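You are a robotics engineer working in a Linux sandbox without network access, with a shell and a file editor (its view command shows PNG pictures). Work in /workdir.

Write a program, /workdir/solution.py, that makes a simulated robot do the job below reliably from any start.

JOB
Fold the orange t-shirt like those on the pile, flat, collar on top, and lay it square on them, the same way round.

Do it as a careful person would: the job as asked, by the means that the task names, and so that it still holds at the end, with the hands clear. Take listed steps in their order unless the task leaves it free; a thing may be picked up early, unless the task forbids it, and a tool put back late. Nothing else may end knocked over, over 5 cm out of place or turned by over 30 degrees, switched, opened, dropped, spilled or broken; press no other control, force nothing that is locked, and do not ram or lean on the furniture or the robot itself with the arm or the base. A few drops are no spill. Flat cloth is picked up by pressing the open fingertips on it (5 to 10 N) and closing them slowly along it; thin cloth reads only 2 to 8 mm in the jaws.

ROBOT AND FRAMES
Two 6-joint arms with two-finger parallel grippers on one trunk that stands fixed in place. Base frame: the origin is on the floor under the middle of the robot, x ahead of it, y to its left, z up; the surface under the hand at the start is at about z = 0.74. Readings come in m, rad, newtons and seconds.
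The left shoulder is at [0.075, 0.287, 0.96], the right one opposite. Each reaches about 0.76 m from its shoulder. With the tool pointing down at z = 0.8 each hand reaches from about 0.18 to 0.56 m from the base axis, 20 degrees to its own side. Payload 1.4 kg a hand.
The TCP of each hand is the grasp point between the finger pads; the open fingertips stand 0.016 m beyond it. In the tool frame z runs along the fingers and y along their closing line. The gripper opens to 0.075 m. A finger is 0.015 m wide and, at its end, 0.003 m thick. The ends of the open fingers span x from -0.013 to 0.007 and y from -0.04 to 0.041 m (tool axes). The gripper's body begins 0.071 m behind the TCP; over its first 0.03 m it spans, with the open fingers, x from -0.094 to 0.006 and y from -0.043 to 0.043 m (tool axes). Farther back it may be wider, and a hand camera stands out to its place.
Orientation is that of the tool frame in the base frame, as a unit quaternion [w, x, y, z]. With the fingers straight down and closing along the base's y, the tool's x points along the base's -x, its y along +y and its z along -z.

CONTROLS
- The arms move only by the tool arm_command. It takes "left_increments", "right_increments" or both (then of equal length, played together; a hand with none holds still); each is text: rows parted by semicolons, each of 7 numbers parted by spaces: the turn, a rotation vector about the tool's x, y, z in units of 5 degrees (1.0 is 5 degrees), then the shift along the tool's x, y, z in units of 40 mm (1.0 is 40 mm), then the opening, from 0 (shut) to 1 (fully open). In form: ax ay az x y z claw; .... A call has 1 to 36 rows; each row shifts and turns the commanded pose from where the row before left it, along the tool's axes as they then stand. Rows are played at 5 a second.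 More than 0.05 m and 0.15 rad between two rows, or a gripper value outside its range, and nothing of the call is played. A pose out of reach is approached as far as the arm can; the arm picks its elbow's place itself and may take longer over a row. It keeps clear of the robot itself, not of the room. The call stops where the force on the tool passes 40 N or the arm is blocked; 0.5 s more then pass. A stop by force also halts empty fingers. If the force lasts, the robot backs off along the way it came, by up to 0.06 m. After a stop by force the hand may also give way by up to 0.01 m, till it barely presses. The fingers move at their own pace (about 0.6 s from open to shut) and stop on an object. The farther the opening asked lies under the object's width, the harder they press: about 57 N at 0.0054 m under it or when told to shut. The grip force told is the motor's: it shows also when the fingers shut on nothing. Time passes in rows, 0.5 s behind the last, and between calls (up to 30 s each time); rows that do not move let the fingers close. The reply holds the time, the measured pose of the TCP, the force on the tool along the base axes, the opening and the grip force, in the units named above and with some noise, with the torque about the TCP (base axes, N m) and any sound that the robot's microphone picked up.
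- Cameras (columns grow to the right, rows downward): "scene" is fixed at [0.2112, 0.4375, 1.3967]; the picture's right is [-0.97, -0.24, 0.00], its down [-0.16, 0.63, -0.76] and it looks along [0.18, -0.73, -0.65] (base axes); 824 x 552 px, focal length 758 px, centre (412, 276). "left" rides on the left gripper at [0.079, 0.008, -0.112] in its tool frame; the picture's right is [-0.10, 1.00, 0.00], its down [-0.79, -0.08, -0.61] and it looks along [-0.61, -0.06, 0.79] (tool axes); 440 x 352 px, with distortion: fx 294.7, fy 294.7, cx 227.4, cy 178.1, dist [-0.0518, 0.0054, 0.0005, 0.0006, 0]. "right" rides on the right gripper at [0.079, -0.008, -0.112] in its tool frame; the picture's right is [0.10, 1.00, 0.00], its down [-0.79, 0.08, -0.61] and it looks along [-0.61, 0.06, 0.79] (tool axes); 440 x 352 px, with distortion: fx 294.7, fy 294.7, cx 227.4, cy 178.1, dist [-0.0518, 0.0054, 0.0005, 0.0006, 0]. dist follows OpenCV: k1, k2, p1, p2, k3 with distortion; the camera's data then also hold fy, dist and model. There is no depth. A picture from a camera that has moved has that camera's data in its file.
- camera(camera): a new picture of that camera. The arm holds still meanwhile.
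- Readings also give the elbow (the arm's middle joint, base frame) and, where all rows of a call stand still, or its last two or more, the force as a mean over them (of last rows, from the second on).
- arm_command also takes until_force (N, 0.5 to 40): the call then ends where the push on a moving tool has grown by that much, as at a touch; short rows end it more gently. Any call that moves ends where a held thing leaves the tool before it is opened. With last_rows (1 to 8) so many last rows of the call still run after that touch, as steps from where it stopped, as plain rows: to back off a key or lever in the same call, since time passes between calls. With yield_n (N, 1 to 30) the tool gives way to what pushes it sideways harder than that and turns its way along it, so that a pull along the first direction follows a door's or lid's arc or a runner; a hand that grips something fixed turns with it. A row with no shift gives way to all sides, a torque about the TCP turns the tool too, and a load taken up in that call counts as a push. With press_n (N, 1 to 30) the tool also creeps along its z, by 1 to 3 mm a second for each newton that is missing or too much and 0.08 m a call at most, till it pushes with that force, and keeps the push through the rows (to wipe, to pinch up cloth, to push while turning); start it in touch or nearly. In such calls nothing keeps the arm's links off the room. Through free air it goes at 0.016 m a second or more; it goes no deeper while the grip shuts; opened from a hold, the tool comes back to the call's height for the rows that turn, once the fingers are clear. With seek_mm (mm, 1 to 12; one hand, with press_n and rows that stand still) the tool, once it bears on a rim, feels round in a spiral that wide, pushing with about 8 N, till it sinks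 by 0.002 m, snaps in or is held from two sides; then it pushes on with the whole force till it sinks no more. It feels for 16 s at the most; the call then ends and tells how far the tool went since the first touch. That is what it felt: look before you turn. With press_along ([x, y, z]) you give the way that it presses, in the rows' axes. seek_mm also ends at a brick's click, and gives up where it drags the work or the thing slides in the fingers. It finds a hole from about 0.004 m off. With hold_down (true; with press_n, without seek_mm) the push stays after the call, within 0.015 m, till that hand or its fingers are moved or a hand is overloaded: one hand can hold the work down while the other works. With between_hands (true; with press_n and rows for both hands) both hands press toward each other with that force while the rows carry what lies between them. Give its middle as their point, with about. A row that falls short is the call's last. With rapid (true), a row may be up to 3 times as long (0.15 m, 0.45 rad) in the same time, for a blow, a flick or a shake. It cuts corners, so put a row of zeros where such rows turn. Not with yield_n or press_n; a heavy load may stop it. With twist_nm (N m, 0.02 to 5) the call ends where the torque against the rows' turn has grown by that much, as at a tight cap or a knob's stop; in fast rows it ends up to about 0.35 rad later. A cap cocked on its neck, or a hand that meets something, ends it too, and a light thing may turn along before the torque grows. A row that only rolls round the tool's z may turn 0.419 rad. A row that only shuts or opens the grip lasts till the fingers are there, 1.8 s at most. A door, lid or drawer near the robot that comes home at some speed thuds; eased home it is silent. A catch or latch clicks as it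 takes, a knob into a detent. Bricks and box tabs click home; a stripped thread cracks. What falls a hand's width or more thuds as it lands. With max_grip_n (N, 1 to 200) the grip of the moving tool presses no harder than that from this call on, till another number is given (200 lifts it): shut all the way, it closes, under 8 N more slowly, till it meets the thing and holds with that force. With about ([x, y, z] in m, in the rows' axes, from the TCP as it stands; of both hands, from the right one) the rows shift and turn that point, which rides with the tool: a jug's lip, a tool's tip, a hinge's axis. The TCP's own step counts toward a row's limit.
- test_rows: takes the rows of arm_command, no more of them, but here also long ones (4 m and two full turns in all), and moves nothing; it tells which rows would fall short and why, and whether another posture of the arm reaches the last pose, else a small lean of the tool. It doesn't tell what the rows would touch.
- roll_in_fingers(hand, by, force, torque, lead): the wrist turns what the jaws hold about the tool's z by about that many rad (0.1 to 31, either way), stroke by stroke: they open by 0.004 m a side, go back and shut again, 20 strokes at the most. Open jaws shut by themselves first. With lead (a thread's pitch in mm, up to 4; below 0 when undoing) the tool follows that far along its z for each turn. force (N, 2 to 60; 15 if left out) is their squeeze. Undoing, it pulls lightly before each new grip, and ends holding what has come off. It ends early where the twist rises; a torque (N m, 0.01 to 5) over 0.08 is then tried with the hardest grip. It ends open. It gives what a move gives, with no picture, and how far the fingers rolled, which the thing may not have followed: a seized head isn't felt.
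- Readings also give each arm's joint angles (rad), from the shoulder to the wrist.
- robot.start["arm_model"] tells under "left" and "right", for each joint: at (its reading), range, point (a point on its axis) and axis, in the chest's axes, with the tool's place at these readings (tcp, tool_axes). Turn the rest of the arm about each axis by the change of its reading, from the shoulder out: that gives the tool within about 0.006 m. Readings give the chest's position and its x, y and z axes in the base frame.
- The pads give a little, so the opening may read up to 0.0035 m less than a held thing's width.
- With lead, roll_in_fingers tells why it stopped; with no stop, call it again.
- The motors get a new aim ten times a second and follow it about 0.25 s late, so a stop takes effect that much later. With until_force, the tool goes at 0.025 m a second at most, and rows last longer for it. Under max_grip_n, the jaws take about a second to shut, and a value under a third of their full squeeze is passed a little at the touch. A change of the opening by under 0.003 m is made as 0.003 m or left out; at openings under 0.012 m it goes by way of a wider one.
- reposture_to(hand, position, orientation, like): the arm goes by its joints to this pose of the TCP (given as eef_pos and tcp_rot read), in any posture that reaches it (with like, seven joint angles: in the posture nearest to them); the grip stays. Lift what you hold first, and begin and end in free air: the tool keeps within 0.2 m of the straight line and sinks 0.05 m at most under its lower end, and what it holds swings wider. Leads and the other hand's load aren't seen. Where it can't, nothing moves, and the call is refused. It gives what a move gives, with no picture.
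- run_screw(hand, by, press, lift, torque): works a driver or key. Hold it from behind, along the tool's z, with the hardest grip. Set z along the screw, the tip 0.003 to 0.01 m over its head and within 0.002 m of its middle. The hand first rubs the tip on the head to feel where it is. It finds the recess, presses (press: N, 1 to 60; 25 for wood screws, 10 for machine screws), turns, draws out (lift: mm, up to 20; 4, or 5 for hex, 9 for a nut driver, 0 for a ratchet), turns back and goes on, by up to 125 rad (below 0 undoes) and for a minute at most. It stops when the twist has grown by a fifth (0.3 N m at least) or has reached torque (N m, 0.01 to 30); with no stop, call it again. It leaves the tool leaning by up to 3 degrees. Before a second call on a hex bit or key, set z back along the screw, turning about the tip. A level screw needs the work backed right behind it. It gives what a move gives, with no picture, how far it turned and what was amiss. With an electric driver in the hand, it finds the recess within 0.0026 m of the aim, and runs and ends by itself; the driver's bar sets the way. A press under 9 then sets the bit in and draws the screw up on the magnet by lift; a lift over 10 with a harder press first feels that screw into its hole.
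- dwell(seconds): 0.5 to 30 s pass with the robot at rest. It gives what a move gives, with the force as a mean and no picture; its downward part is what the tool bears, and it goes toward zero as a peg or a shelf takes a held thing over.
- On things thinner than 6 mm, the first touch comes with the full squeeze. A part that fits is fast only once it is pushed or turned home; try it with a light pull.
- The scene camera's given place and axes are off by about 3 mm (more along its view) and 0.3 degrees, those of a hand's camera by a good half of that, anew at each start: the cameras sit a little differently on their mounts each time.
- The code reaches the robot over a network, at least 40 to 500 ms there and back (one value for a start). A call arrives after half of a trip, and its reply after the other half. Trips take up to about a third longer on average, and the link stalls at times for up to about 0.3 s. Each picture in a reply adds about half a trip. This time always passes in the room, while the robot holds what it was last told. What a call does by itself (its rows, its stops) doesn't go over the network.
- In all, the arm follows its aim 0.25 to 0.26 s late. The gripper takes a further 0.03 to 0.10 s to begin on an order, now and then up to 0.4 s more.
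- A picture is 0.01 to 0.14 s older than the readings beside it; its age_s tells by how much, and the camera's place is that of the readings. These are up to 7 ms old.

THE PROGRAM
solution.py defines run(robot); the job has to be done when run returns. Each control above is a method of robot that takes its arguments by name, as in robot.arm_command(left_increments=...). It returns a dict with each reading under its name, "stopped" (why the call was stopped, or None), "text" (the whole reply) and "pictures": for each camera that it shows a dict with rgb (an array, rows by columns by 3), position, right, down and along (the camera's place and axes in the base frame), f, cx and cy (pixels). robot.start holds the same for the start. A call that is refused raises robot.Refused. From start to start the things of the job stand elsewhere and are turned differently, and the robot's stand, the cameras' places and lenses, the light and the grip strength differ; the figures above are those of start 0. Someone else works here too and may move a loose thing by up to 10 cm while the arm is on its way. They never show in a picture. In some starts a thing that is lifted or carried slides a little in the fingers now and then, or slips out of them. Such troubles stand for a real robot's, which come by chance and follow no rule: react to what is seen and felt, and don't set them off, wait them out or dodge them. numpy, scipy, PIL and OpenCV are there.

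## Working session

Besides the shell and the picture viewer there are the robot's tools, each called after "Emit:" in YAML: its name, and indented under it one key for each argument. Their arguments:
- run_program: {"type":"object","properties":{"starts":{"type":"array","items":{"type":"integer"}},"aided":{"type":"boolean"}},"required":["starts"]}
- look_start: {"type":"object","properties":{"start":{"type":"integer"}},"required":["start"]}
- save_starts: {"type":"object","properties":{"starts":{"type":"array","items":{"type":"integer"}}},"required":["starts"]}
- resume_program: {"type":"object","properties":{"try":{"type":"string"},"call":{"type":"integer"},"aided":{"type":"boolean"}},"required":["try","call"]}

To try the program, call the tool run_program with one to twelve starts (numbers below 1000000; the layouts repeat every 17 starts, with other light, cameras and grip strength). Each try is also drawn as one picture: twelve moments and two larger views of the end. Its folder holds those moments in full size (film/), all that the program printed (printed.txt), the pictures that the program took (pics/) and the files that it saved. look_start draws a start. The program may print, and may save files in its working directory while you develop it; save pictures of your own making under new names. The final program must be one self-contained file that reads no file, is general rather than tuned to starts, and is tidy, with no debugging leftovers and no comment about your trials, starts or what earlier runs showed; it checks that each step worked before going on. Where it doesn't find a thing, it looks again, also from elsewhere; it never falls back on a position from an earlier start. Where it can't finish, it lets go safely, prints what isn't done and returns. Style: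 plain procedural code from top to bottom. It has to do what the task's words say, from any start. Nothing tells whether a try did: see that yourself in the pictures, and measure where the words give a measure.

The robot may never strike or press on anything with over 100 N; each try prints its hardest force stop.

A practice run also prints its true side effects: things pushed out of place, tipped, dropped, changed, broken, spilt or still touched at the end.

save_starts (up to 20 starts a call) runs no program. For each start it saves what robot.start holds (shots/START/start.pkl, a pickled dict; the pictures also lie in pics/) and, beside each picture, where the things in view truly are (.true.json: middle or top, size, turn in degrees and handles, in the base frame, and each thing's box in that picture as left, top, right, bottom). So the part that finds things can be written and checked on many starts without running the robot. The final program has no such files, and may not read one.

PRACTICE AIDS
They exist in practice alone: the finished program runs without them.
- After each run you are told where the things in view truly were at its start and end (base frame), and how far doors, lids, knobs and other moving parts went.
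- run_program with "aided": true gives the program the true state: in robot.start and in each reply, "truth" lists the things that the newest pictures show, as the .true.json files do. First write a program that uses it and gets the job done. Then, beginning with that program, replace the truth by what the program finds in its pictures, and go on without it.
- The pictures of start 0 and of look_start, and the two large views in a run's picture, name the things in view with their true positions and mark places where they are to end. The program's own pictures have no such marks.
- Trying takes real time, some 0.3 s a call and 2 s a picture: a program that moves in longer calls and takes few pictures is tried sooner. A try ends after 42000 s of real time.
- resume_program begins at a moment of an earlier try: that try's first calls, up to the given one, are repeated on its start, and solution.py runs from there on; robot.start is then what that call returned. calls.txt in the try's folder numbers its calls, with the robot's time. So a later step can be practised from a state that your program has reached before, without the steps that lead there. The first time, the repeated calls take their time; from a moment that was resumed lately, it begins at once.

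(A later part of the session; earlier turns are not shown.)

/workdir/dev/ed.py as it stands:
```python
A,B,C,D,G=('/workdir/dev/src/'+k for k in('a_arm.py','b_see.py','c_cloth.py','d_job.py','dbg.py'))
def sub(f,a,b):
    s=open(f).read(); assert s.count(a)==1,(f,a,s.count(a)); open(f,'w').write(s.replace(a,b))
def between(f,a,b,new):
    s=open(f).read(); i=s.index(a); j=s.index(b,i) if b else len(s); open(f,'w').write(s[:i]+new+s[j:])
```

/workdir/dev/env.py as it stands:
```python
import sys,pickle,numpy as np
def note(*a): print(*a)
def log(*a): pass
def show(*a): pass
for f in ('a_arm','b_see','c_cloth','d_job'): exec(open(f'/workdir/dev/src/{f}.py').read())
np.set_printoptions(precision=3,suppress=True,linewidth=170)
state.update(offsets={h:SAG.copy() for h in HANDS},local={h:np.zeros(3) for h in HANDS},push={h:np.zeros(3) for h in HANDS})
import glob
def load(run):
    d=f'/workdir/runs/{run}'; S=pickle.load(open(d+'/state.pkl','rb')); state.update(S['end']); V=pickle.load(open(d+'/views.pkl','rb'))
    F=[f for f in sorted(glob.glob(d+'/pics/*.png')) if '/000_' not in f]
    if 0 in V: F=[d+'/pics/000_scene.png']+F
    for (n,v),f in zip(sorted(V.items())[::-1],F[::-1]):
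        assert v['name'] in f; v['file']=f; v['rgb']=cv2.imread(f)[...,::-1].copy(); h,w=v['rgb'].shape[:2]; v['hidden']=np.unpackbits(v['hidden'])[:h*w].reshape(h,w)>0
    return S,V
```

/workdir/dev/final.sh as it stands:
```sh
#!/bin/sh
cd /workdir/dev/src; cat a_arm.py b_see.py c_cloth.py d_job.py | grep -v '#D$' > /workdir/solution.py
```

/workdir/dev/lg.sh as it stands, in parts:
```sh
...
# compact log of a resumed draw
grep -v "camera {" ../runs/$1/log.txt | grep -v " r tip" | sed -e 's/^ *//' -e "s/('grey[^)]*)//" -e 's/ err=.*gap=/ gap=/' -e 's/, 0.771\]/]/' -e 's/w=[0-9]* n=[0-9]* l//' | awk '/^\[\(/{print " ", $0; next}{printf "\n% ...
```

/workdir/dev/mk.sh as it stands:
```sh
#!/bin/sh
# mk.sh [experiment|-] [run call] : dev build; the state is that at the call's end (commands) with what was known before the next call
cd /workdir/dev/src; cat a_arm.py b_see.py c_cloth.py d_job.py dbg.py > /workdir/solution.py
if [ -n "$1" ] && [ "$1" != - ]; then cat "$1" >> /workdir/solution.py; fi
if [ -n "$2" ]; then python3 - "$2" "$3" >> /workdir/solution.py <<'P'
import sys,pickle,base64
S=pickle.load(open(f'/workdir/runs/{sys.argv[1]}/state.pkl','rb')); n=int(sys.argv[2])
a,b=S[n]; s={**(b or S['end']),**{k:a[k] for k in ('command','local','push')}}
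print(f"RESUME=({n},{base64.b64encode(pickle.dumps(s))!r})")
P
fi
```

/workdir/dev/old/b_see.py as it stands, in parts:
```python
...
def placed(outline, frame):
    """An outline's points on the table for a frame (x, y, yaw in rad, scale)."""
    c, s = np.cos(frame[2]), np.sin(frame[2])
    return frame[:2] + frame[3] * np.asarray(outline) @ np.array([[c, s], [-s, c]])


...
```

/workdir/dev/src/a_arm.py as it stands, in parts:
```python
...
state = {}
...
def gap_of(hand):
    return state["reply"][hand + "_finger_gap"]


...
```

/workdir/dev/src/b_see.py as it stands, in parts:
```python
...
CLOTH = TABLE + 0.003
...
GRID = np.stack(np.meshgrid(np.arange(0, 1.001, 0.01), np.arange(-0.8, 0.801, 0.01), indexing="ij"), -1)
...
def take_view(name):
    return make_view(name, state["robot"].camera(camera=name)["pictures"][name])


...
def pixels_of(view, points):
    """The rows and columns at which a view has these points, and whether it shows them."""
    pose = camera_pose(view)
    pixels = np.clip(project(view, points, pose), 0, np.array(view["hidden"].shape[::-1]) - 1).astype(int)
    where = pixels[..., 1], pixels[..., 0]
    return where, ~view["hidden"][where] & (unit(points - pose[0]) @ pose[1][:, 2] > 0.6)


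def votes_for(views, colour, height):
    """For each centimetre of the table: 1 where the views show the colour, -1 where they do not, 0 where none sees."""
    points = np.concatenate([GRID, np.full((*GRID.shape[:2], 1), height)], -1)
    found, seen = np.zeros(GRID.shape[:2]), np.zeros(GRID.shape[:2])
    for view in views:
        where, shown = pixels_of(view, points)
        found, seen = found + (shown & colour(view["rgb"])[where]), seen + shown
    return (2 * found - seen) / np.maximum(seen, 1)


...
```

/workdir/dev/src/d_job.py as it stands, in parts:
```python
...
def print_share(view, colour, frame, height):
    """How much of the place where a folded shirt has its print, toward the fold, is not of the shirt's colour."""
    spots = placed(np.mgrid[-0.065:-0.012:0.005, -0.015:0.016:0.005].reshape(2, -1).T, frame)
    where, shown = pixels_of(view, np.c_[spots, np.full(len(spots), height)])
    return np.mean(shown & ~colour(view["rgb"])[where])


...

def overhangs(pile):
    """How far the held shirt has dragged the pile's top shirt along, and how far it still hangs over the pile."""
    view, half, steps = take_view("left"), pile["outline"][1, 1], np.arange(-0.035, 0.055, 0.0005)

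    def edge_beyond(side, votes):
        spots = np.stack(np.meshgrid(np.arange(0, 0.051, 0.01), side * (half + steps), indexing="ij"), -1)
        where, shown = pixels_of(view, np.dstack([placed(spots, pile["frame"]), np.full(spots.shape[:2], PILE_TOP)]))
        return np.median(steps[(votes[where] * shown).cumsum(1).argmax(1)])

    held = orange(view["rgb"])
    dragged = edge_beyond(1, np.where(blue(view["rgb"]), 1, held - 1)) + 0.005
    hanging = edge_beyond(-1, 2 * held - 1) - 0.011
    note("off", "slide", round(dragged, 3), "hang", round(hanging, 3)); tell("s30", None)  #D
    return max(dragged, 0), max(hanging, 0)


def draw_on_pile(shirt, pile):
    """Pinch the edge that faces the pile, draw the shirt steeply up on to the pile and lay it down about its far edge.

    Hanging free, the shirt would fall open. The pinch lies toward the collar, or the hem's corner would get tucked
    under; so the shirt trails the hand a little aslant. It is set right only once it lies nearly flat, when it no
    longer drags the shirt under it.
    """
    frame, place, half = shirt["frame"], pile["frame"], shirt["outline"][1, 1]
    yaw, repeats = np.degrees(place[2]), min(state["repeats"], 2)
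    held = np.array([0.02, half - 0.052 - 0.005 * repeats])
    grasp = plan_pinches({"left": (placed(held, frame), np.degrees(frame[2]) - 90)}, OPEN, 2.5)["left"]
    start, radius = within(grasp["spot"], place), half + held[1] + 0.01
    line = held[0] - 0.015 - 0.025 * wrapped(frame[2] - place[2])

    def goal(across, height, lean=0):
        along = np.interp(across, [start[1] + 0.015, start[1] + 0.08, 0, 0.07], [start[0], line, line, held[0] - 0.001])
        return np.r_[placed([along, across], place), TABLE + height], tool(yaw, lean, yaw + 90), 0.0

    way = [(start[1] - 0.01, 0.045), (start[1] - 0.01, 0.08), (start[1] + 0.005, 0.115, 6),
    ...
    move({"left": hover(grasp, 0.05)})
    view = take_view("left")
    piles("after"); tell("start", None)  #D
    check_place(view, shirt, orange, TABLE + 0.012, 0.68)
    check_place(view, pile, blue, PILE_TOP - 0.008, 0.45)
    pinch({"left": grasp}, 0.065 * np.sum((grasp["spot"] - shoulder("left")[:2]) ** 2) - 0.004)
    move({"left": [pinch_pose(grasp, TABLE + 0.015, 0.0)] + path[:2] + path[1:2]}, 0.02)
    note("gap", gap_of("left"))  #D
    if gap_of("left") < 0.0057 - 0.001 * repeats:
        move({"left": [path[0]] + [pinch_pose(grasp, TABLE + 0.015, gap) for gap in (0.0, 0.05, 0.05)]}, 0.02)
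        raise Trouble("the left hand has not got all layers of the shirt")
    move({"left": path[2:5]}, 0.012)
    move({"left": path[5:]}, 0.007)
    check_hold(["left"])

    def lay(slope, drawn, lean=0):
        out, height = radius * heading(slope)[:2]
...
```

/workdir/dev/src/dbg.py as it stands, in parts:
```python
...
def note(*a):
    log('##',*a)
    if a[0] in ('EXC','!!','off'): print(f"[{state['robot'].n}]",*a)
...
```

Emit:
resume_program:
  try: "112_start183"
  call: 109
  aided: true

```text
start 183: the program ran to its end; ended at 221 s after 8 calls; force stops 0; side effects: work tee is still touched; picture: runs/123_start183/film.png
truly, at the start (base frame, m): orange t-shirt middle [0.542, -0.135, 0.742], its own corners (two of the hem, then the upper outer ends) [[0.253, -0.266, 0.742], [0.321, 0.093, 0.743], [0.717, 0.111, 0.742], [0.615, -0.428, 0.743]], the middle of its top edge [0.762, -0.177, 0.742], 100% lying open; folded blue t-shirt middle [0.427, 0.36, 0.771], turned -117.0 degrees; folded grey t-shirt middle [0.428, 0.365, 0.75], turned -118.0 degrees
truly, at the end (base frame, m): orange t-shirt middle [0.347, 0.083, 0.775], its own corners (two of the hem, then the upper outer ends) [[0.459, 0.06, 0.775], [0.442, 0.046, 0.75], [0.371, 0.11, 0.808], [0.333, 0.086, 0.751]], the middle of its top edge [0.447, 0.044, 0.766], 20% lying open; folded blue t-shirt middle [0.431, 0.367, 0.771], turned -117.0 degrees; folded grey t-shirt middle [0.428, 0.366, 0.75], turned -118.0 degrees
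after blue [0, 0] 0 grey [-2, -2] -1; start blue [0, 0] 0 sep 23 ; gap 0.0074
end blue [0, 0] 0 [[-54, -365, 29], [171, -369, 5], [165, -227, 51], [-35, -202, 67]] sep 33 top 0.855
[117] EXC ZeroDivisionError('division by zero') ['job:1284', 'draw_on_pile:1065']
```

Emit:
resume_program:
  try: "112_start195"
  call: 97
  aided: true

```text
start 195: the program ran to its end; ended at 215 s after 9 calls; force stops 0; side effects: work tee is still touched; picture: runs/124_start195/film.png
truly, at the start (base frame, m): orange t-shirt middle [0.452, -0.016, 0.742], its own corners (two of the hem, then the upper outer ends) [[0.175, -0.171, 0.742], [0.212, 0.192, 0.742], [0.606, 0.244, 0.742], [0.55, -0.302, 0.742]], the middle of its top edge [0.675, -0.039, 0.742], 100% lying open; folded blue t-shirt middle [0.303, 0.45, 0.771], turned -76.0 degrees; folded grey t-shirt middle [0.306, 0.457, 0.75], turned -77.0 degrees
truly, at the end (base frame, m): orange t-shirt middle [0.377, 0.202, 0.773], its own corners (two of the hem, then the upper outer ends) [[0.477, 0.251, 0.765], [0.465, 0.252, 0.757], [0.409, 0.254, 0.819], [0.366, 0.181, 0.758]], the middle of its top edge [0.485, 0.23, 0.758], 20% lying open; folded grey t-shirt middle [0.306, 0.46, 0.75], turned -77.0 degrees; folded blue t-shirt middle [0.303, 0.464, 0.771], turned -77.0 degrees
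after blue [0, 0] 0 grey [2, -5] 0; start blue [0, 0] 0 sep 14 ; gap 0.0069
end blue [0, 0] 0 [[-91, -349, 10], [121, -351, 6], [114, -194, 64], [-66, -181, 50]] sep 14 top 0.846
[106] EXC ZeroDivisionError('division by zero') ['job:1284', 'draw_on_pile:1065']
```

```bash
cd /workdir/dev && cat > /tmp/e.py <<'E'
from ed import *
sub(D,'half - 0.052 - 0.005 * repeats','half - 0.055 - 0.002 * repeats')
sub(D,'OPEN, 2.5)["left"]','OPEN, 4)["left"]')
sub(D,'''    if gap_of("left") < 0.0057 - 0.001 * repeats:''','''    if gap_of("left") < 0.0055 - 0.001 * repeats or left_lying(shirt):''')
sub(D,'''def overhangs(pile):''','''def left_lying(shirt):
    """Whether a layer still shows on the table where the shirt's left edge has been picked up."""
    spots = np.mgrid[0.02:0.07:0.005, -0.032:-0.015:0.002].reshape(2, -1).T + shirt["outline"][1]
    found, _ = colour_at(take_view("left"), orange, placed(spots, shirt["frame"]), CLOTH)
    note("lying", found.mean())  #D
    return found.mean() > 0.5


def overhangs(pile):''')
sub(D,'''    where, shown = pixels_of(view, np.c_[spots, np.full(len(spots), height)])
    return np.mean(shown & ~colour(view["rgb"])[where])''','''    found, shown = colour_at(view, colour, spots, height)
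    return np.mean(shown & ~found)''')
sub(B,'''def votes_for(views, colour, height):''','''def colour_at(view, colour, spots, height):
    """For places (x, y) at this height: whether a view has the colour there, and whether it shows them at all."""
    where, shown = pixels_of(view, np.concatenate([spots, np.full((*spots.shape[:-1], 1), height)], -1))
    return shown & colour(view["rgb"])[where], shown


def votes_for(views, colour, height):''')
E
PYTHONPATH=. python3 /tmp/e.py; grep -n "def votes_for" -A12 src/b_see.py
```

```text
117:def votes_for(views, colour, height):
118-    """For each centimetre of the table: 1 where the views show the colour, -1 where they do not, 0 where none sees."""
119-    points = np.concatenate([GRID, np.full((*GRID.shape[:2], 1), height)], -1)
120-    found, seen = np.zeros(GRID.shape[:2]), np.zeros(GRID.shape[:2])
121-    for view in views:
122-        where, shown = pixels_of(view, points)
123-        found, seen = found + (shown & colour(view["rgb"])[where]), seen + shown
124-    return (2 * found - seen) / np.maximum(seen, 1)
125-
126-
127-def search(votes, outline, yaws):
128-    """The frame, with one of these yaws, at which the outline gathers most votes, and their area in square metres."""
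129-    best = []
```

```bash
cd /workdir/dev && grep -n "pixels_of" src/*.py | grep -v "^src/x"; cat > /tmp/e.py <<'E'
from ed import *
sub(B,'''    points = np.concatenate([GRID, np.full((*GRID.shape[:2], 1), height)], -1)
    found, seen = np.zeros(GRID.shape[:2]), np.zeros(GRID.shape[:2])
    for view in views:
        where, shown = pixels_of(view, points)
        found, seen = found + (shown & colour(view["rgb"])[where]), seen + shown
''','''    found, seen = np.sum([colour_at(view, colour, GRID, height) for view in views], 0)
''')
E
PYTHONPATH=. python3 /tmp/e.py; cat > t74.py <<'E'
from env import *
import env
for run in sys.argv[1:]:
    S,V=load(run); n=max(k for k,v in V.items() if v['name']=='left'); v=V[n]; state.update(S[n][0]); env.take_view=lambda h:v
    print(run,left_lying(state['shirt']))
E
python3 t74.py $(cd ../runs; ls -d 11[6-9]* 12[0-4]*) | paste - -; ./final.sh && python3 fake.py | tail -17 | cut -c1-90
```

```text
src/b_see.py:103:def pixels_of(view, points):
src/b_see.py:113:    where, shown = pixels_of(view, np.concatenate([spots, np.full((*spots.shape[:-1], 1), height)], -1))
src/b_see.py:122:        where, shown = pixels_of(view, points)
src/d_job.py:292:        where, shown = pixels_of(view, np.dstack([placed(spots, pile["frame"]), np.full(spots.shape[:2], PILE_TOP)]))
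lying 1.0	116_start183 True
lying 0.0	117_start195 False
lying 0.0	118_start194 False
lying 0.0	119_start193 False
lying 0.0	120_start195 False
lying 0.0	121_start194 False
lying 1.0	122_start183 True
lying 0.0	123_start183 False
lying 0.0	124_start195 False
Trying again: the left hand has not got all layers of the shirt.
Trying again: the left hand has not got all layers of the shirt.
Trying again: the left hand has not got all layers of the shirt.
Trying again: the left hand has not got all layers of the shirt.
Not done: the folded t-shirt does not lie square on the pile (the shirt does not get on to
15 folded t=443 {'r1': (0.004, 0)}
Trying again: the left hand has not got all layers of the shirt.
Trying again: the left hand has not got all layers of the shirt.
Trying again: the left hand has not got all layers of the shirt.
Trying again: the left hand has not got all layers of the shirt.
Trying again: the left hand has not got all layers of the shirt.
Trying again: the left hand has not got all layers of the shirt.
Trying again: the left hand has not got all layers of the shirt.
Trying again: the left hand has not got all layers of the shirt.
Trying again: the left hand has not got all layers of the shirt.
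Not done: the folded t-shirt does not lie square on the pile (the shirt does not get on to
16 folded t=429 {}
```

```bash
cd /workdir/dev && grep -n "draw_on_pile\|import\|exec" fake.py | cut -c1-220
```

```text
2:import sys,os,pickle,numpy as np,cv2
3:from scipy.spatial.transform import Rotation as Rot
4:sys.path.insert(0,'/workdir/dev'); from vis0 import truths,project,frame
42:    exec(compile(open('/workdir/solution.py').read(),'solution.py','exec'),G); f=Fake(i,G); G['SAG'][:]=0
52:    hook('slide_strip',lambda fr:setattr(f,'frame',np.r_[np.clip(f.frame[0],0.18,0.214),f.frame[1:]])); hook('fold_side',side); hook('fold_in_half',half); hook('slide_folded',slid); hook('draw_on_pile',on); hook('nudg
```

```bash
cd /workdir/dev && sed -i "42a\\    if 'left_lying' in G: G['left_lying']=(lambda g:lambda s:g(s) and False)(G['left_lying'])" fake.py && python3 fake.py | tail -17 | cut -c1-90 | paste - - -; ./mk.sh; python3 fake.py | tail -1
```

```text
0 folded t=240 {}	1 folded t=235 {}	2 folded t=235 {}
3 folded t=237 {'r1': (0.004, 0)}	4 folded t=255 {'r1': (0.005, 0)}	5 folded t=242 {}
6 folded t=235 {'r5': (0.009, 0)}	7 folded t=231 {}	8 folded t=233 {}
9 folded t=246 {}	10 folded t=254 {'r1': (0.004, 0)}	11 folded t=237 {}
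12 folded t=233 {}	13 folded t=237 {'r1': (0.004, 0), 'r5': (0.011, 0)}	14 folded t=235 {}
15 folded t=242 {'r1': (0.004, 0)}	16 folded t=236 {}	
16 folded t=236 {}
```

Emit:
run_program:
  starts: [196,197,198,199,200,201,202,204,206,209,211,212]
  aided: true

```text
start 196: the program ran to its end; ended at 320 s after 132 calls; force stops 0; side effects: none; picture: runs/125_start196/film.png
truly, at the start (base frame, m): orange t-shirt middle [0.447, -0.016, 0.742], its own corners (two of the hem, then the upper outer ends) [[0.176, -0.181, 0.742], [0.2, 0.183, 0.742], [0.591, 0.25, 0.743], [0.556, -0.298, 0.743]], the middle of its top edge [0.67, -0.03, 0.742], 100% lying open; folded blue t-shirt middle [0.502, 0.432, 0.771], turned -68.0 degrees; folded grey t-shirt middle [0.504, 0.435, 0.75], turned -70.0 degrees
truly, at the end (base frame, m): orange t-shirt middle [0.491, 0.431, 0.793], its own corners (two of the hem, then the upper outer ends) [[0.573, 0.487, 0.783], [0.585, 0.477, 0.79], [0.522, 0.49, 0.804], [0.49, 0.407, 0.791]], the middle of its top edge [0.587, 0.478, 0.8], 26% lying open; folded blue t-shirt middle [0.486, 0.452, 0.771], turned -64.0 degrees; folded grey t-shirt middle [0.503, 0.436, 0.75], turned -69.0 degrees
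before blue [0, 0] 0 grey [3, 2] -2; after blue [-1, 5] 1 grey [2, 3] -1; start blue [0, 0] 0 sep 21 ; [115] off slide 0.027 hang -0.016
s30 blue [-6, 20] 3 sep 22 ; top 0.82; top 0.819; top 0.819; [131] off pile [-0.008 -0.     4.833] [0.224 0.207]
end blue [-6, 20] 3 [[-113, -102, 40], [94, -104, 40], [87, 99, 69], [-120, 87, 59]] sep 17 top 0.814
Not done: the folded t-shirt does not lie square on the pile (it is off by up to 2.9 cm and 5 degrees).

start 197: the program ran to its end; ended at 257 s after 135 calls; force stops 0; side effects: none; picture: runs/125_start197/film.png
truly, at the start (base frame, m): orange t-shirt middle [0.523, -0.108, 0.742], its own corners (two of the hem, then the upper outer ends) [[0.249, -0.268, 0.742], [0.279, 0.095, 0.742], [0.672, 0.155, 0.743], [0.627, -0.392, 0.742]], the middle of its top edge [0.746, -0.126, 0.742], 100% lying open
truly, at the end (base frame, m): orange t-shirt middle [0.533, 0.394, 0.794], its own corners (two of the hem, then the upper outer ends) [[0.617, 0.372, 0.788], [0.632, 0.332, 0.791], [0.541, 0.395, 0.787], [0.526, 0.409, 0.791]], the middle of its top edge [0.642, 0.362, 0.792], 27% lying open; folded blue t-shirt middle [0.535, 0.388, 0.771], turned -107.0 degrees; folded grey t-shirt middle [0.535, 0.38, 0.75], turned -109.0 degrees
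before blue [0, 0] 0 grey [0, -1] -1; after blue [-2, 6] 1 grey [0, -1] -1; start blue [0, 0] 0 sep 13 ; [119] off slide 0.006 hang 0.017
s30 blue [0, 0] 0 sep 42 ; top 0.827; top 0.823; top 0.819; [135] off pile [ 0.001  0.011 -1.066] [0.219 0.211]
end blue [0, 1] 0 [[-108, -86, 45], [100, -111, 47], [99, 115, 48], [-94, 109, 53]] sep 43 top 0.819
The t-shirt lies folded on the pile.

start 198: the program ran to its end; ended at 280 s after 123 calls; force stops 0; side effects: none; picture: runs/125_start198/film.png
truly, at the start (base frame, m): orange t-shirt middle [0.481, -0.057, 0.742], its own corners (two of the hem, then the upper outer ends) [[0.204, -0.212, 0.742], [0.241, 0.151, 0.742], [0.635, 0.203, 0.743], [0.579, -0.343, 0.743]], the middle of its top edge [0.704, -0.08, 0.742], 100% lying open; folded blue t-shirt middle [0.399, 0.404, 0.771], turned -69.0 degrees; folded grey t-shirt middle [0.401, 0.408, 0.75], turned -70.0 degrees
truly, at the end (base frame, m): orange t-shirt middle [0.384, 0.413, 0.793], its own corners (two of the hem, then the upper outer ends) [[0.472, 0.476, 0.79], [0.493, 0.451, 0.792], [0.416, 0.47, 0.796], [0.383, 0.387, 0.795]], the middle of its top edge [0.482, 0.464, 0.794], 26% lying open; folded blue t-shirt middle [0.393, 0.414, 0.771], turned -67.0 degrees
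before blue [0, 0] 0 grey [3, 3] -1; after blue [-2, 9] 2 grey [3, 4] -1; start blue [0, 0] 0 sep 11 ; [107] off slide 0.003 hang 0.001
s30 blue [0, 2] 0 sep 36 ; top 0.83; top 0.826; top 0.821; [123] off pile [-0.005  0.005  0.385] [0.223 0.205]
end blue [0, 2] 0 [[-108, -91, 59], [108, -90, 43], [90, 103, 63], [-107, 98, 56]] sep 33 top 0.814
The t-shirt lies folded on the pile.

start 199: the program ran to its end; ended at 279 s after 121 calls; force stops 0; side effects: none; picture: runs/125_start199/film.png
truly, at the start (base frame, m): orange t-shirt middle [0.462, -0.022, 0.742], its own corners (two of the hem, then the upper outer ends) [[0.199, -0.2, 0.742], [0.205, 0.164, 0.743], [0.593, 0.25, 0.743], [0.585, -0.299, 0.743]], the middle of its top edge [0.686, -0.026, 0.742], 100% lying open; folded blue t-shirt middle [0.442, 0.472, 0.771], turned -91.0 degrees; folded grey t-shirt middle [0.442, 0.472, 0.75], turned -93.0 degrees
truly, at the end (base frame, m): orange t-shirt middle [0.441, 0.483, 0.792], its own corners (two of the hem, then the upper outer ends) [[0.559, 0.516, 0.789], [0.562, 0.456, 0.79], [0.506, 0.478, 0.79], [0.431, 0.46, 0.796]], the middle of its top edge [0.549, 0.486, 0.788], 28% lying open; folded blue t-shirt middle [0.442, 0.493, 0.771], turned -91.0 degrees; folded grey t-shirt middle [0.442, 0.476, 0.75], turned -92.0 degrees
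before blue [0, 0] 0 grey [0, 0] -2; after blue [2, 14] 0 grey [0, 4] -1; start blue [0, 0] 0 sep 18 ; [105] off slide 0.006 hang 0.009
s30 blue [-2, 6] 0 sep 63 ; top 0.824; top 0.82; top 0.815; [121] off pile [-0.002 -0.002 -3.796] [0.223 0.217]
end blue [-2, 7] 0 [[-108, -98, 51], [113, -98, 43], [109, 98, 43], [-108, 88, 58]] sep 60 top 0.813
The t-shirt lies folded on the pile.

start 200: the program ran to its end; ended at 290 s after 134 calls; force stops 0; side effects: none; picture: runs/125_start200/film.png
truly, at the start (base frame, m): orange t-shirt middle [0.542, -0.135, 0.742], its own corners (two of the hem, then the upper outer ends) [[0.253, -0.266, 0.742], [0.321, 0.093, 0.743], [0.717, 0.111, 0.742], [0.615, -0.428, 0.743]], the middle of its top edge [0.762, -0.177, 0.742], 100% lying open; folded blue t-shirt middle [0.427, 0.36, 0.771], turned -117.0 degrees; folded grey t-shirt middle [0.428, 0.365, 0.75], turned -118.0 degrees
truly, at the end (base frame, m): orange t-shirt middle [0.428, 0.376, 0.795], its own corners (two of the hem, then the upper outer ends) [[0.511, 0.324, 0.8], [0.524, 0.33, 0.792], [0.498, 0.402, 0.813], [0.406, 0.338, 0.79]], the middle of its top edge [0.522, 0.318, 0.797], 23% lying open; folded blue t-shirt middle [0.431, 0.375, 0.771], turned -117.0 degrees; folded grey t-shirt middle [0.428, 0.365, 0.75], turned -118.0 degrees
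before blue [0, 0] 0 grey [-1, 5] -1; after blue [1, 4] -1 grey [-1, 5] -1; start blue [0, 0] 0 sep 32 ; [118] off slide 0.014 hang -0.009
s30 blue [-5, 11] 1 sep 14 ; top 0.833; top 0.83; top 0.826; [134] off pile [-0.004  0.007 -1.338] [0.224 0.191]
end blue [-5, 11] 1 [[-108, -74, 49], [100, -84, 50], [102, 77, 61], [-110, 94, 50]] sep 16 top 0.82
The t-shirt lies folded on the pile.

start 201: the program ran to its end; ended at 256 s after 124 calls; force stops 0; side effects: none; picture: runs/125_start201/film.png
truly, at the start (base frame, m): orange t-shirt middle [0.443, -0.125, 0.742], its own corners (two of the hem, then the upper outer ends) [[0.194, -0.322, 0.742], [0.173, 0.043, 0.743], [0.554, 0.157, 0.743], [0.585, -0.391, 0.743]], the middle of its top edge [0.667, -0.112, 0.742], 100% lying open; folded blue t-shirt middle [0.461, 0.351, 0.771], turned -99.0 degrees; folded grey t-shirt middle [0.462, 0.345, 0.75], turned -100.0 degrees
truly, at the end (base frame, m): orange t-shirt middle [0.453, 0.366, 0.794], its own corners (two of the hem, then the upper outer ends) [[0.57, 0.364, 0.784], [0.557, 0.364, 0.788], [0.51, 0.401, 0.804], [0.425, 0.353, 0.798]], the middle of its top edge [0.555, 0.344, 0.792], 25% lying open; folded blue t-shirt middle [0.463, 0.357, 0.771], turned -99.0 degrees
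before blue [0, 0] 0 grey [2, -6] -1; after blue [2, 6] 0 grey [2, -5] -1; start blue [0, 0] 0 sep 16 ; [108] off slide 0.003 hang -0.005
s30 blue [-1, 0] 0 sep 17 ; top 0.827; top 0.825; top 0.821; [124] off pile [-0.011  0.003 -3.169] [0.221 0.196]
end blue [-1, 0] 0 [[-122, -83, 46], [89, -98, 50], [96, 87, 53], [-116, 96, 56]] sep 14 top 0.817
The t-shirt lies folded on the pile.

start 202: the program ran to its end; ended at 275 s after 122 calls; force stops 0; side effects: none; picture: runs/125_start202/film.png
truly, at the start (base frame, m): orange t-shirt middle [0.493, -0.005, 0.742], its own corners (two of the hem, then the upper outer ends) [[0.231, -0.184, 0.742], [0.236, 0.181, 0.743], [0.624, 0.267, 0.743], [0.616, -0.281, 0.743]], the middle of its top edge [0.717, -0.008, 0.742], 100% lying open; folded blue t-shirt middle [0.515, 0.451, 0.771], turned -72.0 degrees; folded grey t-shirt middle [0.517, 0.458, 0.75], turned -74.0 degrees
truly, at the end (base frame, m): orange t-shirt middle [0.506, 0.462, 0.793], its own corners (two of the hem, then the upper outer ends) [[0.6, 0.528, 0.791], [0.627, 0.494, 0.796], [0.545, 0.501, 0.789], [0.504, 0.456, 0.797]], the middle of its top edge [0.609, 0.491, 0.793], 28% lying open; folded blue t-shirt middle [0.509, 0.468, 0.771], turned -73.0 degrees; folded grey t-shirt middle [0.517, 0.462, 0.75], turned -74.0 degrees
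before blue [0, 0] 0 grey [4, 6] -2; after blue [3, 9] -2 grey [5, 10] -2; start blue [0, 0] 0 sep 8 ; [106] off slide 0.013 hang 0.013
s30 blue [-4, 9] 1 sep 41 ; top 0.824; top 0.819; top 0.815; [122] off pile [-0.004  0.006  6.482] [0.228 0.213]
end blue [-4, 9] 1 [[-109, -96, 57], [114, -87, 47], [99, 106, 48], [-118, 92, 47]] sep 44 top 0.815
The t-shirt lies folded on the pile.

start 204: the program ran to its end; ended at 249 s after 122 calls; force stops 0; side effects: none; picture: runs/125_start204/film.png
truly, at the start (base frame, m): orange t-shirt middle [0.457, -0.049, 0.742], its own corners (two of the hem, then the upper outer ends) [[0.19, -0.221, 0.742], [0.205, 0.144, 0.742], [0.594, 0.221, 0.743], [0.573, -0.328, 0.743]], the middle of its top edge [0.681, -0.057, 0.742], 100% lying open; folded blue t-shirt middle [0.383, 0.349, 0.771], turned -95.0 degrees; folded grey t-shirt middle [0.383, 0.346, 0.75], turned -96.0 degrees
truly, at the end (base frame, m): orange t-shirt middle [0.378, 0.365, 0.794], its own corners (two of the hem, then the upper outer ends) [[0.495, 0.366, 0.792], [0.494, 0.349, 0.793], [0.413, 0.407, 0.8], [0.355, 0.35, 0.791]], the middle of its top edge [0.486, 0.359, 0.794], 25% lying open; folded blue t-shirt middle [0.379, 0.379, 0.771], turned -91.0 degrees; folded grey t-shirt middle [0.383, 0.347, 0.75], turned -96.0 degrees
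before blue [0, 0] 0 grey [0, -3] -1; after blue [1, 5] 0 grey [0, -2] -1; start blue [0, 0] 0 sep 12 ; [106] off slide 0.03 hang -0.005
s30 blue [-7, 24] 4 sep 17 ; top 0.825; top 0.817; top 0.815; [122] off pile [-0.001  0.012 -0.733] [0.227 0.202]
end blue [-7, 24] 4 [[-114, -72, 52], [109, -86, 40], [117, 86, 48], [-107, 95, 50]] sep 17 top 0.815
The t-shirt lies folded on the pile.

start 206: the program ran to its end; ended at 276 s after 123 calls; force stops 0; side effects: none; picture: runs/125_start206/film.png
truly, at the start (base frame, m): orange t-shirt middle [0.436, -0.041, 0.742], its own corners (two of the hem, then the upper outer ends) [[0.176, -0.223, 0.742], [0.177, 0.142, 0.743], [0.563, 0.233, 0.743], [0.562, -0.316, 0.743]], the middle of its top edge [0.66, -0.042, 0.742], 100% lying open; folded blue t-shirt middle [0.388, 0.411, 0.771], turned -61.0 degrees; folded grey t-shirt middle [0.388, 0.412, 0.75], turned -63.0 degrees
truly, at the end (base frame, m): orange t-shirt middle [0.377, 0.42, 0.794], its own corners (two of the hem, then the upper outer ends) [[0.461, 0.481, 0.799], [0.47, 0.475, 0.792], [0.386, 0.481, 0.795], [0.379, 0.392, 0.79]], the middle of its top edge [0.476, 0.474, 0.793], 25% lying open; folded blue t-shirt middle [0.384, 0.418, 0.771], turned -61.0 degrees; folded grey t-shirt middle [0.388, 0.412, 0.75], turned -63.0 degrees
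before blue [0, 0] 0 grey [0, 1] -2; after blue [0, 8] 0 grey [0, 1] -2; start blue [0, 0] 0 sep 14 ; [107] off slide 0.005 hang -0.008
s30 blue [0, 0] 0 sep 15 ; top 0.83; top 0.826; top 0.819; [123] off pile [-0.002  0.004  2.579] [0.227 0.195]
end blue [0, 0] 0 [[-113, -87, 57], [104, -90, 44], [97, 91, 59], [-106, 91, 50]] sep 13 top 0.817
The t-shirt lies folded on the pile.

start 209: the program ran to its end; ended at 242 s after 126 calls; force stops 0; side effects: none; picture: runs/125_start209/film.png
truly, at the start (base frame, m): orange t-shirt middle [0.437, -0.114, 0.742], its own corners (two of the hem, then the upper outer ends) [[0.185, -0.307, 0.742], [0.17, 0.058, 0.742], [0.552, 0.166, 0.743], [0.575, -0.383, 0.743]], the middle of its top edge [0.661, -0.105, 0.742], 100% lying open; folded blue t-shirt middle [0.362, 0.375, 0.771], turned -90.0 degrees; folded grey t-shirt middle [0.362, 0.376, 0.75], turned -92.0 degrees
truly, at the end (base frame, m): orange t-shirt middle [0.372, 0.379, 0.793], its own corners (two of the hem, then the upper outer ends) [[0.484, 0.392, 0.786], [0.477, 0.352, 0.791], [0.425, 0.424, 0.801], [0.35, 0.366, 0.79]], the middle of its top edge [0.484, 0.378, 0.784], 26% lying open; folded blue t-shirt middle [0.365, 0.383, 0.771], turned -92.0 degrees; folded grey t-shirt middle [0.363, 0.377, 0.75], turned -92.0 degrees
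before blue [0, 0] 0 grey [0, 1] -2; after blue [3, 8] -2 grey [1, 2] -2; start blue [0, 0] 0 sep 27 ; [110] off slide 0.005 hang 0.002
s30 blue [0, 0] 0 sep 41 ; top 0.819; top 0.817; top 0.817; [126] off pile [ 0.007 -0.001 -2.988] [0.222 0.208]
end blue [0, 0] 0 [[-109, -96, 52], [109, -113, 30], [113, 92, 43], [-94, 92, 47]] sep 41 top 0.812
The t-shirt lies folded on the pile.

start 211: the program ran to its end; ended at 257 s after 124 calls; force stops 0; side effects: none; picture: runs/125_start211/film.png
truly, at the start (base frame, m): orange t-shirt middle [0.456, -0.009, 0.742], its own corners (two of the hem, then the upper outer ends) [[0.211, -0.21, 0.742], [0.183, 0.154, 0.742], [0.562, 0.275, 0.743], [0.603, -0.273, 0.743]], the middle of its top edge [0.679, 0.008, 0.742], 100% lying open; folded blue t-shirt middle [0.435, 0.427, 0.771], turned -89.0 degrees; folded grey t-shirt middle [0.435, 0.429, 0.75], turned -90.0 degrees
truly, at the end (base frame, m): orange t-shirt middle [0.432, 0.459, 0.791], its own corners (two of the hem, then the upper outer ends) [[0.534, 0.496, 0.788], [0.554, 0.452, 0.793], [0.458, 0.52, 0.8], [0.429, 0.43, 0.793]], the middle of its top edge [0.541, 0.469, 0.798], 25% lying open; folded blue t-shirt middle [0.418, 0.505, 0.771], turned -79.0 degrees; folded grey t-shirt middle [0.436, 0.434, 0.75], turned -90.0 degrees
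before blue [0, 0] 0 grey [0, 2] -1; after blue [2, 16] 0 grey [1, 7] -1; start blue [0, 0] 0 sep 19 ; [107] off slide 0.06 hang -0.022
s30 blue [-18, 62] 10 sep 43 ; top 0.821; top 0.821; top 0.815; [123] off pile [0.001 0.022 9.279] [0.224 0.196]
end blue [-18, 62] 10 [[-101, -89, 29], [116, -68, 17], [87, 120, 62], [-116, 95, 56]] sep 49 top 0.814
Not done: the folded t-shirt does not lie square on the pile (it is off by up to 4.2 cm and 9 degrees).

start 212: the program ran to its end; ended at 355 s after 208 calls; force stops 0; side effects: none; picture: runs/125_start212/film.png
truly, at the start (base frame, m): orange t-shirt middle [0.452, -0.016, 0.742], its own corners (two of the hem, then the upper outer ends) [[0.175, -0.171, 0.742], [0.212, 0.192, 0.742], [0.606, 0.244, 0.742], [0.55, -0.302, 0.742]], the middle of its top edge [0.675, -0.039, 0.742], 100% lying open; folded blue t-shirt middle [0.303, 0.45, 0.771], turned -76.0 degrees; folded grey t-shirt middle [0.306, 0.457, 0.75], turned -77.0 degrees
truly, at the end (base frame, m): orange t-shirt middle [0.48, -0.019, 0.748], its own corners (two of the hem, then the upper outer ends) [[0.227, -0.027, 0.764], [0.231, -0.036, 0.748], [0.572, -0.068, 0.75], [0.597, 0.065, 0.768]], the middle of its top edge [0.696, 0.006, 0.742], 42% lying open; folded blue t-shirt middle [0.303, 0.45, 0.771], turned -76.0 degrees; folded grey t-shirt middle [0.306, 0.457, 0.75], turned -77.0 degrees
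Trying again: the left hand has no hold of the shirt.
Trying again: the left hand has no hold of the shirt.
Trying again: the left hand has no hold of the shirt.
Trying again: the left hand has no hold of the shirt.
Trying again: the shirt's edge is not under the left hand.
Trying again: the left hand has no hold of the shirt.
Trying again: the left hand has no hold of the shirt.
Trying again: the left hand has no hold of the shirt.
Not done: the t-shirt is neither folded nor on the pile (the folds keep failing).
```

```bash
cd /workdir/dev; grep -E "fold_in_half|settle|pinch (left|right)|touch|slide_strip|forms" ../runs/125_start212/log.txt | sed -n '14,75p' | sed 's/<attempt//; s/ w=[0-9]*//' | cut -c1-140
```

```text
## settle left [ 9. 10.] 0.99 134
   pinch left [ 0.188 -0.134] change 11 lean 3.0 tilt 20.0
   touch left -0.9 0.004
   touch left -2.2 0.009
[47] settle<fold_side camera {'camera': 'right'}
## settle right [10.  5.] 0.98 58
   touch right -1.5 0.004
   touch right -2.5 0.009
## forms [0.    0.009 0.049 0.031]
   pinch left [0.632 0.017] change -361 lean -0.0 tilt -50.0
   pinch right [ 0.617 -0.088] change -2 lean 0.0 tilt -28.0
[61] travel<fold_in_half t=114.7 n=14 l tip=[0.659 0.034 0.818] err=[-1.  3. -0.] F=[-6.  2.  1.] gap=0.055 gf=0
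[61] travel<fold_in_half t=114.7 n=14 r tip=[ 0.618 -0.117  0.806] err=[-2. -2.  1.] F=[-5. -2.  0.] gap=0.0548 gf=0
[62] fold_in_half<fold t=115.6 n=2 l tip=[0.659 0.033 0.781] err=[-1.  2.  1.] F=[-2.  0.  1.] gap=0.055 gf=0
[62] fold_in_half<fold t=115.6 n=2 r tip=[ 0.621 -0.116  0.769] err=[ 1. -1.  2.] F=[-1. -1.  1.] gap=0.0548 gf=0
[63] settle<fold_in_half camera {'camera': 'left'}
## settle left [6. 7.] 0.93 105
[64] settle<fold_in_half camera {'camera': 'right'}
## settle right [-9.  5.] 0.93 88
[65] pinch<fold_in_half t=117.0 n=3 l tip=[0.652 0.025 0.747] err=[1. 0. 4.] F=[-2.  0.  3.] gap=0.055 gf=0
[65] pinch<fold_in_half t=117.0 n=3 r tip=[ 0.625 -0.117  0.737] err=[2. 4. 7.] F=[ 0. -1.  9.] gap=0.0548 gf=0
   touch left -1.0 0.004
   touch right 1.6 0.004
[66] pinch<fold_in_half t=117.8 n=1 l tip=[0.654 0.022 0.746] err=[ 3. -2.  8.] F=[-5.  2.  5.] gap=0.055 gf=0
   touch left -2.2 0.009
[67] pinch<fold_in_half t=120.3 n=9 l tip=[0.634 0.009 0.749] err=[13. -4. 13.] F=[ 5. -0.  3.] gap=0.0 gf=40
[67] pinch<fold_in_half t=120.3 n=9 r tip=[ 0.618 -0.098  0.735] err=[19.  4.  9.] F=[5. 0. 5.] gap=0.0042 gf=19
## forms [0.    0.007 0.046 0.032]
   pinch left [0.642 0.015] change -362 lean 2.0 tilt -51.0
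   pinch right [ 0.626 -0.094] change -1 lean -2.0 tilt -29.0
[80] travel<fold_in_half t=145.3 n=15 l tip=[0.669 0.031 0.819] err=[-1.  2.  1.] F=[-6.  2.  1.] gap=0.0546 gf=0
[80] travel<fold_in_half t=145.3 n=15 r tip=[ 0.624 -0.121  0.804] err=[-4. -0. -2.] F=[3. 1. 1.] gap=0.055 gf=0
[81] fold_in_half<fold t=146.3 n=2 l tip=[0.672 0.031 0.783] err=[1. 2. 3.] F=[1. 0. 2.] gap=0.0546 gf=0
[81] fold_in_half<fold t=146.3 n=2 r tip=[ 0.625 -0.122  0.769] err=[-3. -1.  1.] F=[-1.  0.  0.] gap=0.055 gf=0
[82] settle<fold_in_half camera {'camera': 'left'}
## settle left [15.  8.] 0.79 100
[83] settle<fold_in_half camera {'camera': 'right'}
## settle right [14. -1.] 0.62 76
[84] pinch<fold_in_half t=147.7 n=3 l tip=[0.651 0.019 0.746] err=[ 1. -2.  5.] F=[-2.  1.  2.] gap=0.0546 gf=0
[84] pinch<fold_in_half t=147.7 n=3 r tip=[ 0.613 -0.121  0.737] err=[0. 0. 6.] F=[-2. -1.  6.] gap=0.055 gf=0
   touch left -2.1 0.004
   touch right 0.7 0.004
[85] pinch<fold_in_half t=148.5 n=1 l tip=[0.654 0.017 0.744] err=[ 4. -3.  8.] F=[-2.  2.  5.] gap=0.0546 gf=1
   touch left -3.5 0.009
[86] pinch<fold_in_half t=151.4 n=9 l tip=[0.635 0.004 0.748] err=[15. -4. 15.] F=[2. 0. 3.] gap=0.0 gf=40
[86] pinch<fold_in_half t=151.4 n=9 r tip=[ 0.606 -0.102  0.735] err=[18.  0. 10.] F=[ 0. -3.  8.] gap=0.0024 gf=52
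## forms [0.    0.006 0.046 0.032]
   pinch left [0.651 0.018] change -359 lean -2.0 tilt -49.0
   pinch right [ 0.632 -0.1  ] change 0 lean 2.0 tilt -32.0
[99] travel<fold_in_half t=177.5 n=15 l tip=[0.678 0.033 0.82 ] err=[ 0. -0.  1.] F=[-5.  1. -0.] gap=0.0548 gf=0
[99] travel<fold_in_half t=177.5 n=15 r tip=[ 0.634 -0.127  0.805] err=[-1. -1.  0.] F=[-5. -1.  0.] gap=0.055 gf=0
[100] fold_in_half<fold t=178.5 n=2 l tip=[0.677 0.032 0.78 ] err=[-1. -0. -1.] F=[-6.  2.  1.] gap=0.0548 gf=0
[100] fold_in_half<fold t=178.5 n=2 r tip=[ 0.634 -0.128  0.766] err=[-1. -2. -1.] F=[-6. -1.  1.] gap=0.055 gf=0
[101] settle<fold_in_half camera {'camera': 'left'}
## settle left [ 5. 14.] 0.84 100
[102] settle<fold_in_half camera {'camera': 'right'}
## settle right [10. -7.] 0.53 73
[103] pinch<fold_in_half t=179.9 n=3 l tip=[0.669 0.02  0.749] err=[-1. -0.  2.] F=[-1.  1.  2.] gap=0.0548 gf=0
[103] pinch<fold_in_half t=179.9 n=3 r tip=[ 0.621 -0.12   0.735] err=[-0. -1.  3.] F=[-1. -0.  4.] gap=0.055 gf=1
   touch left -1.2 0.004
   touch right -0.2 0.004
[104] pinch<fold_in_half t=180.7 n=1 l tip=[0.671 0.019 0.746] err=[ 0. -1.  4.] F=[-3.  2.  3.] gap=0.0548 gf=0
```

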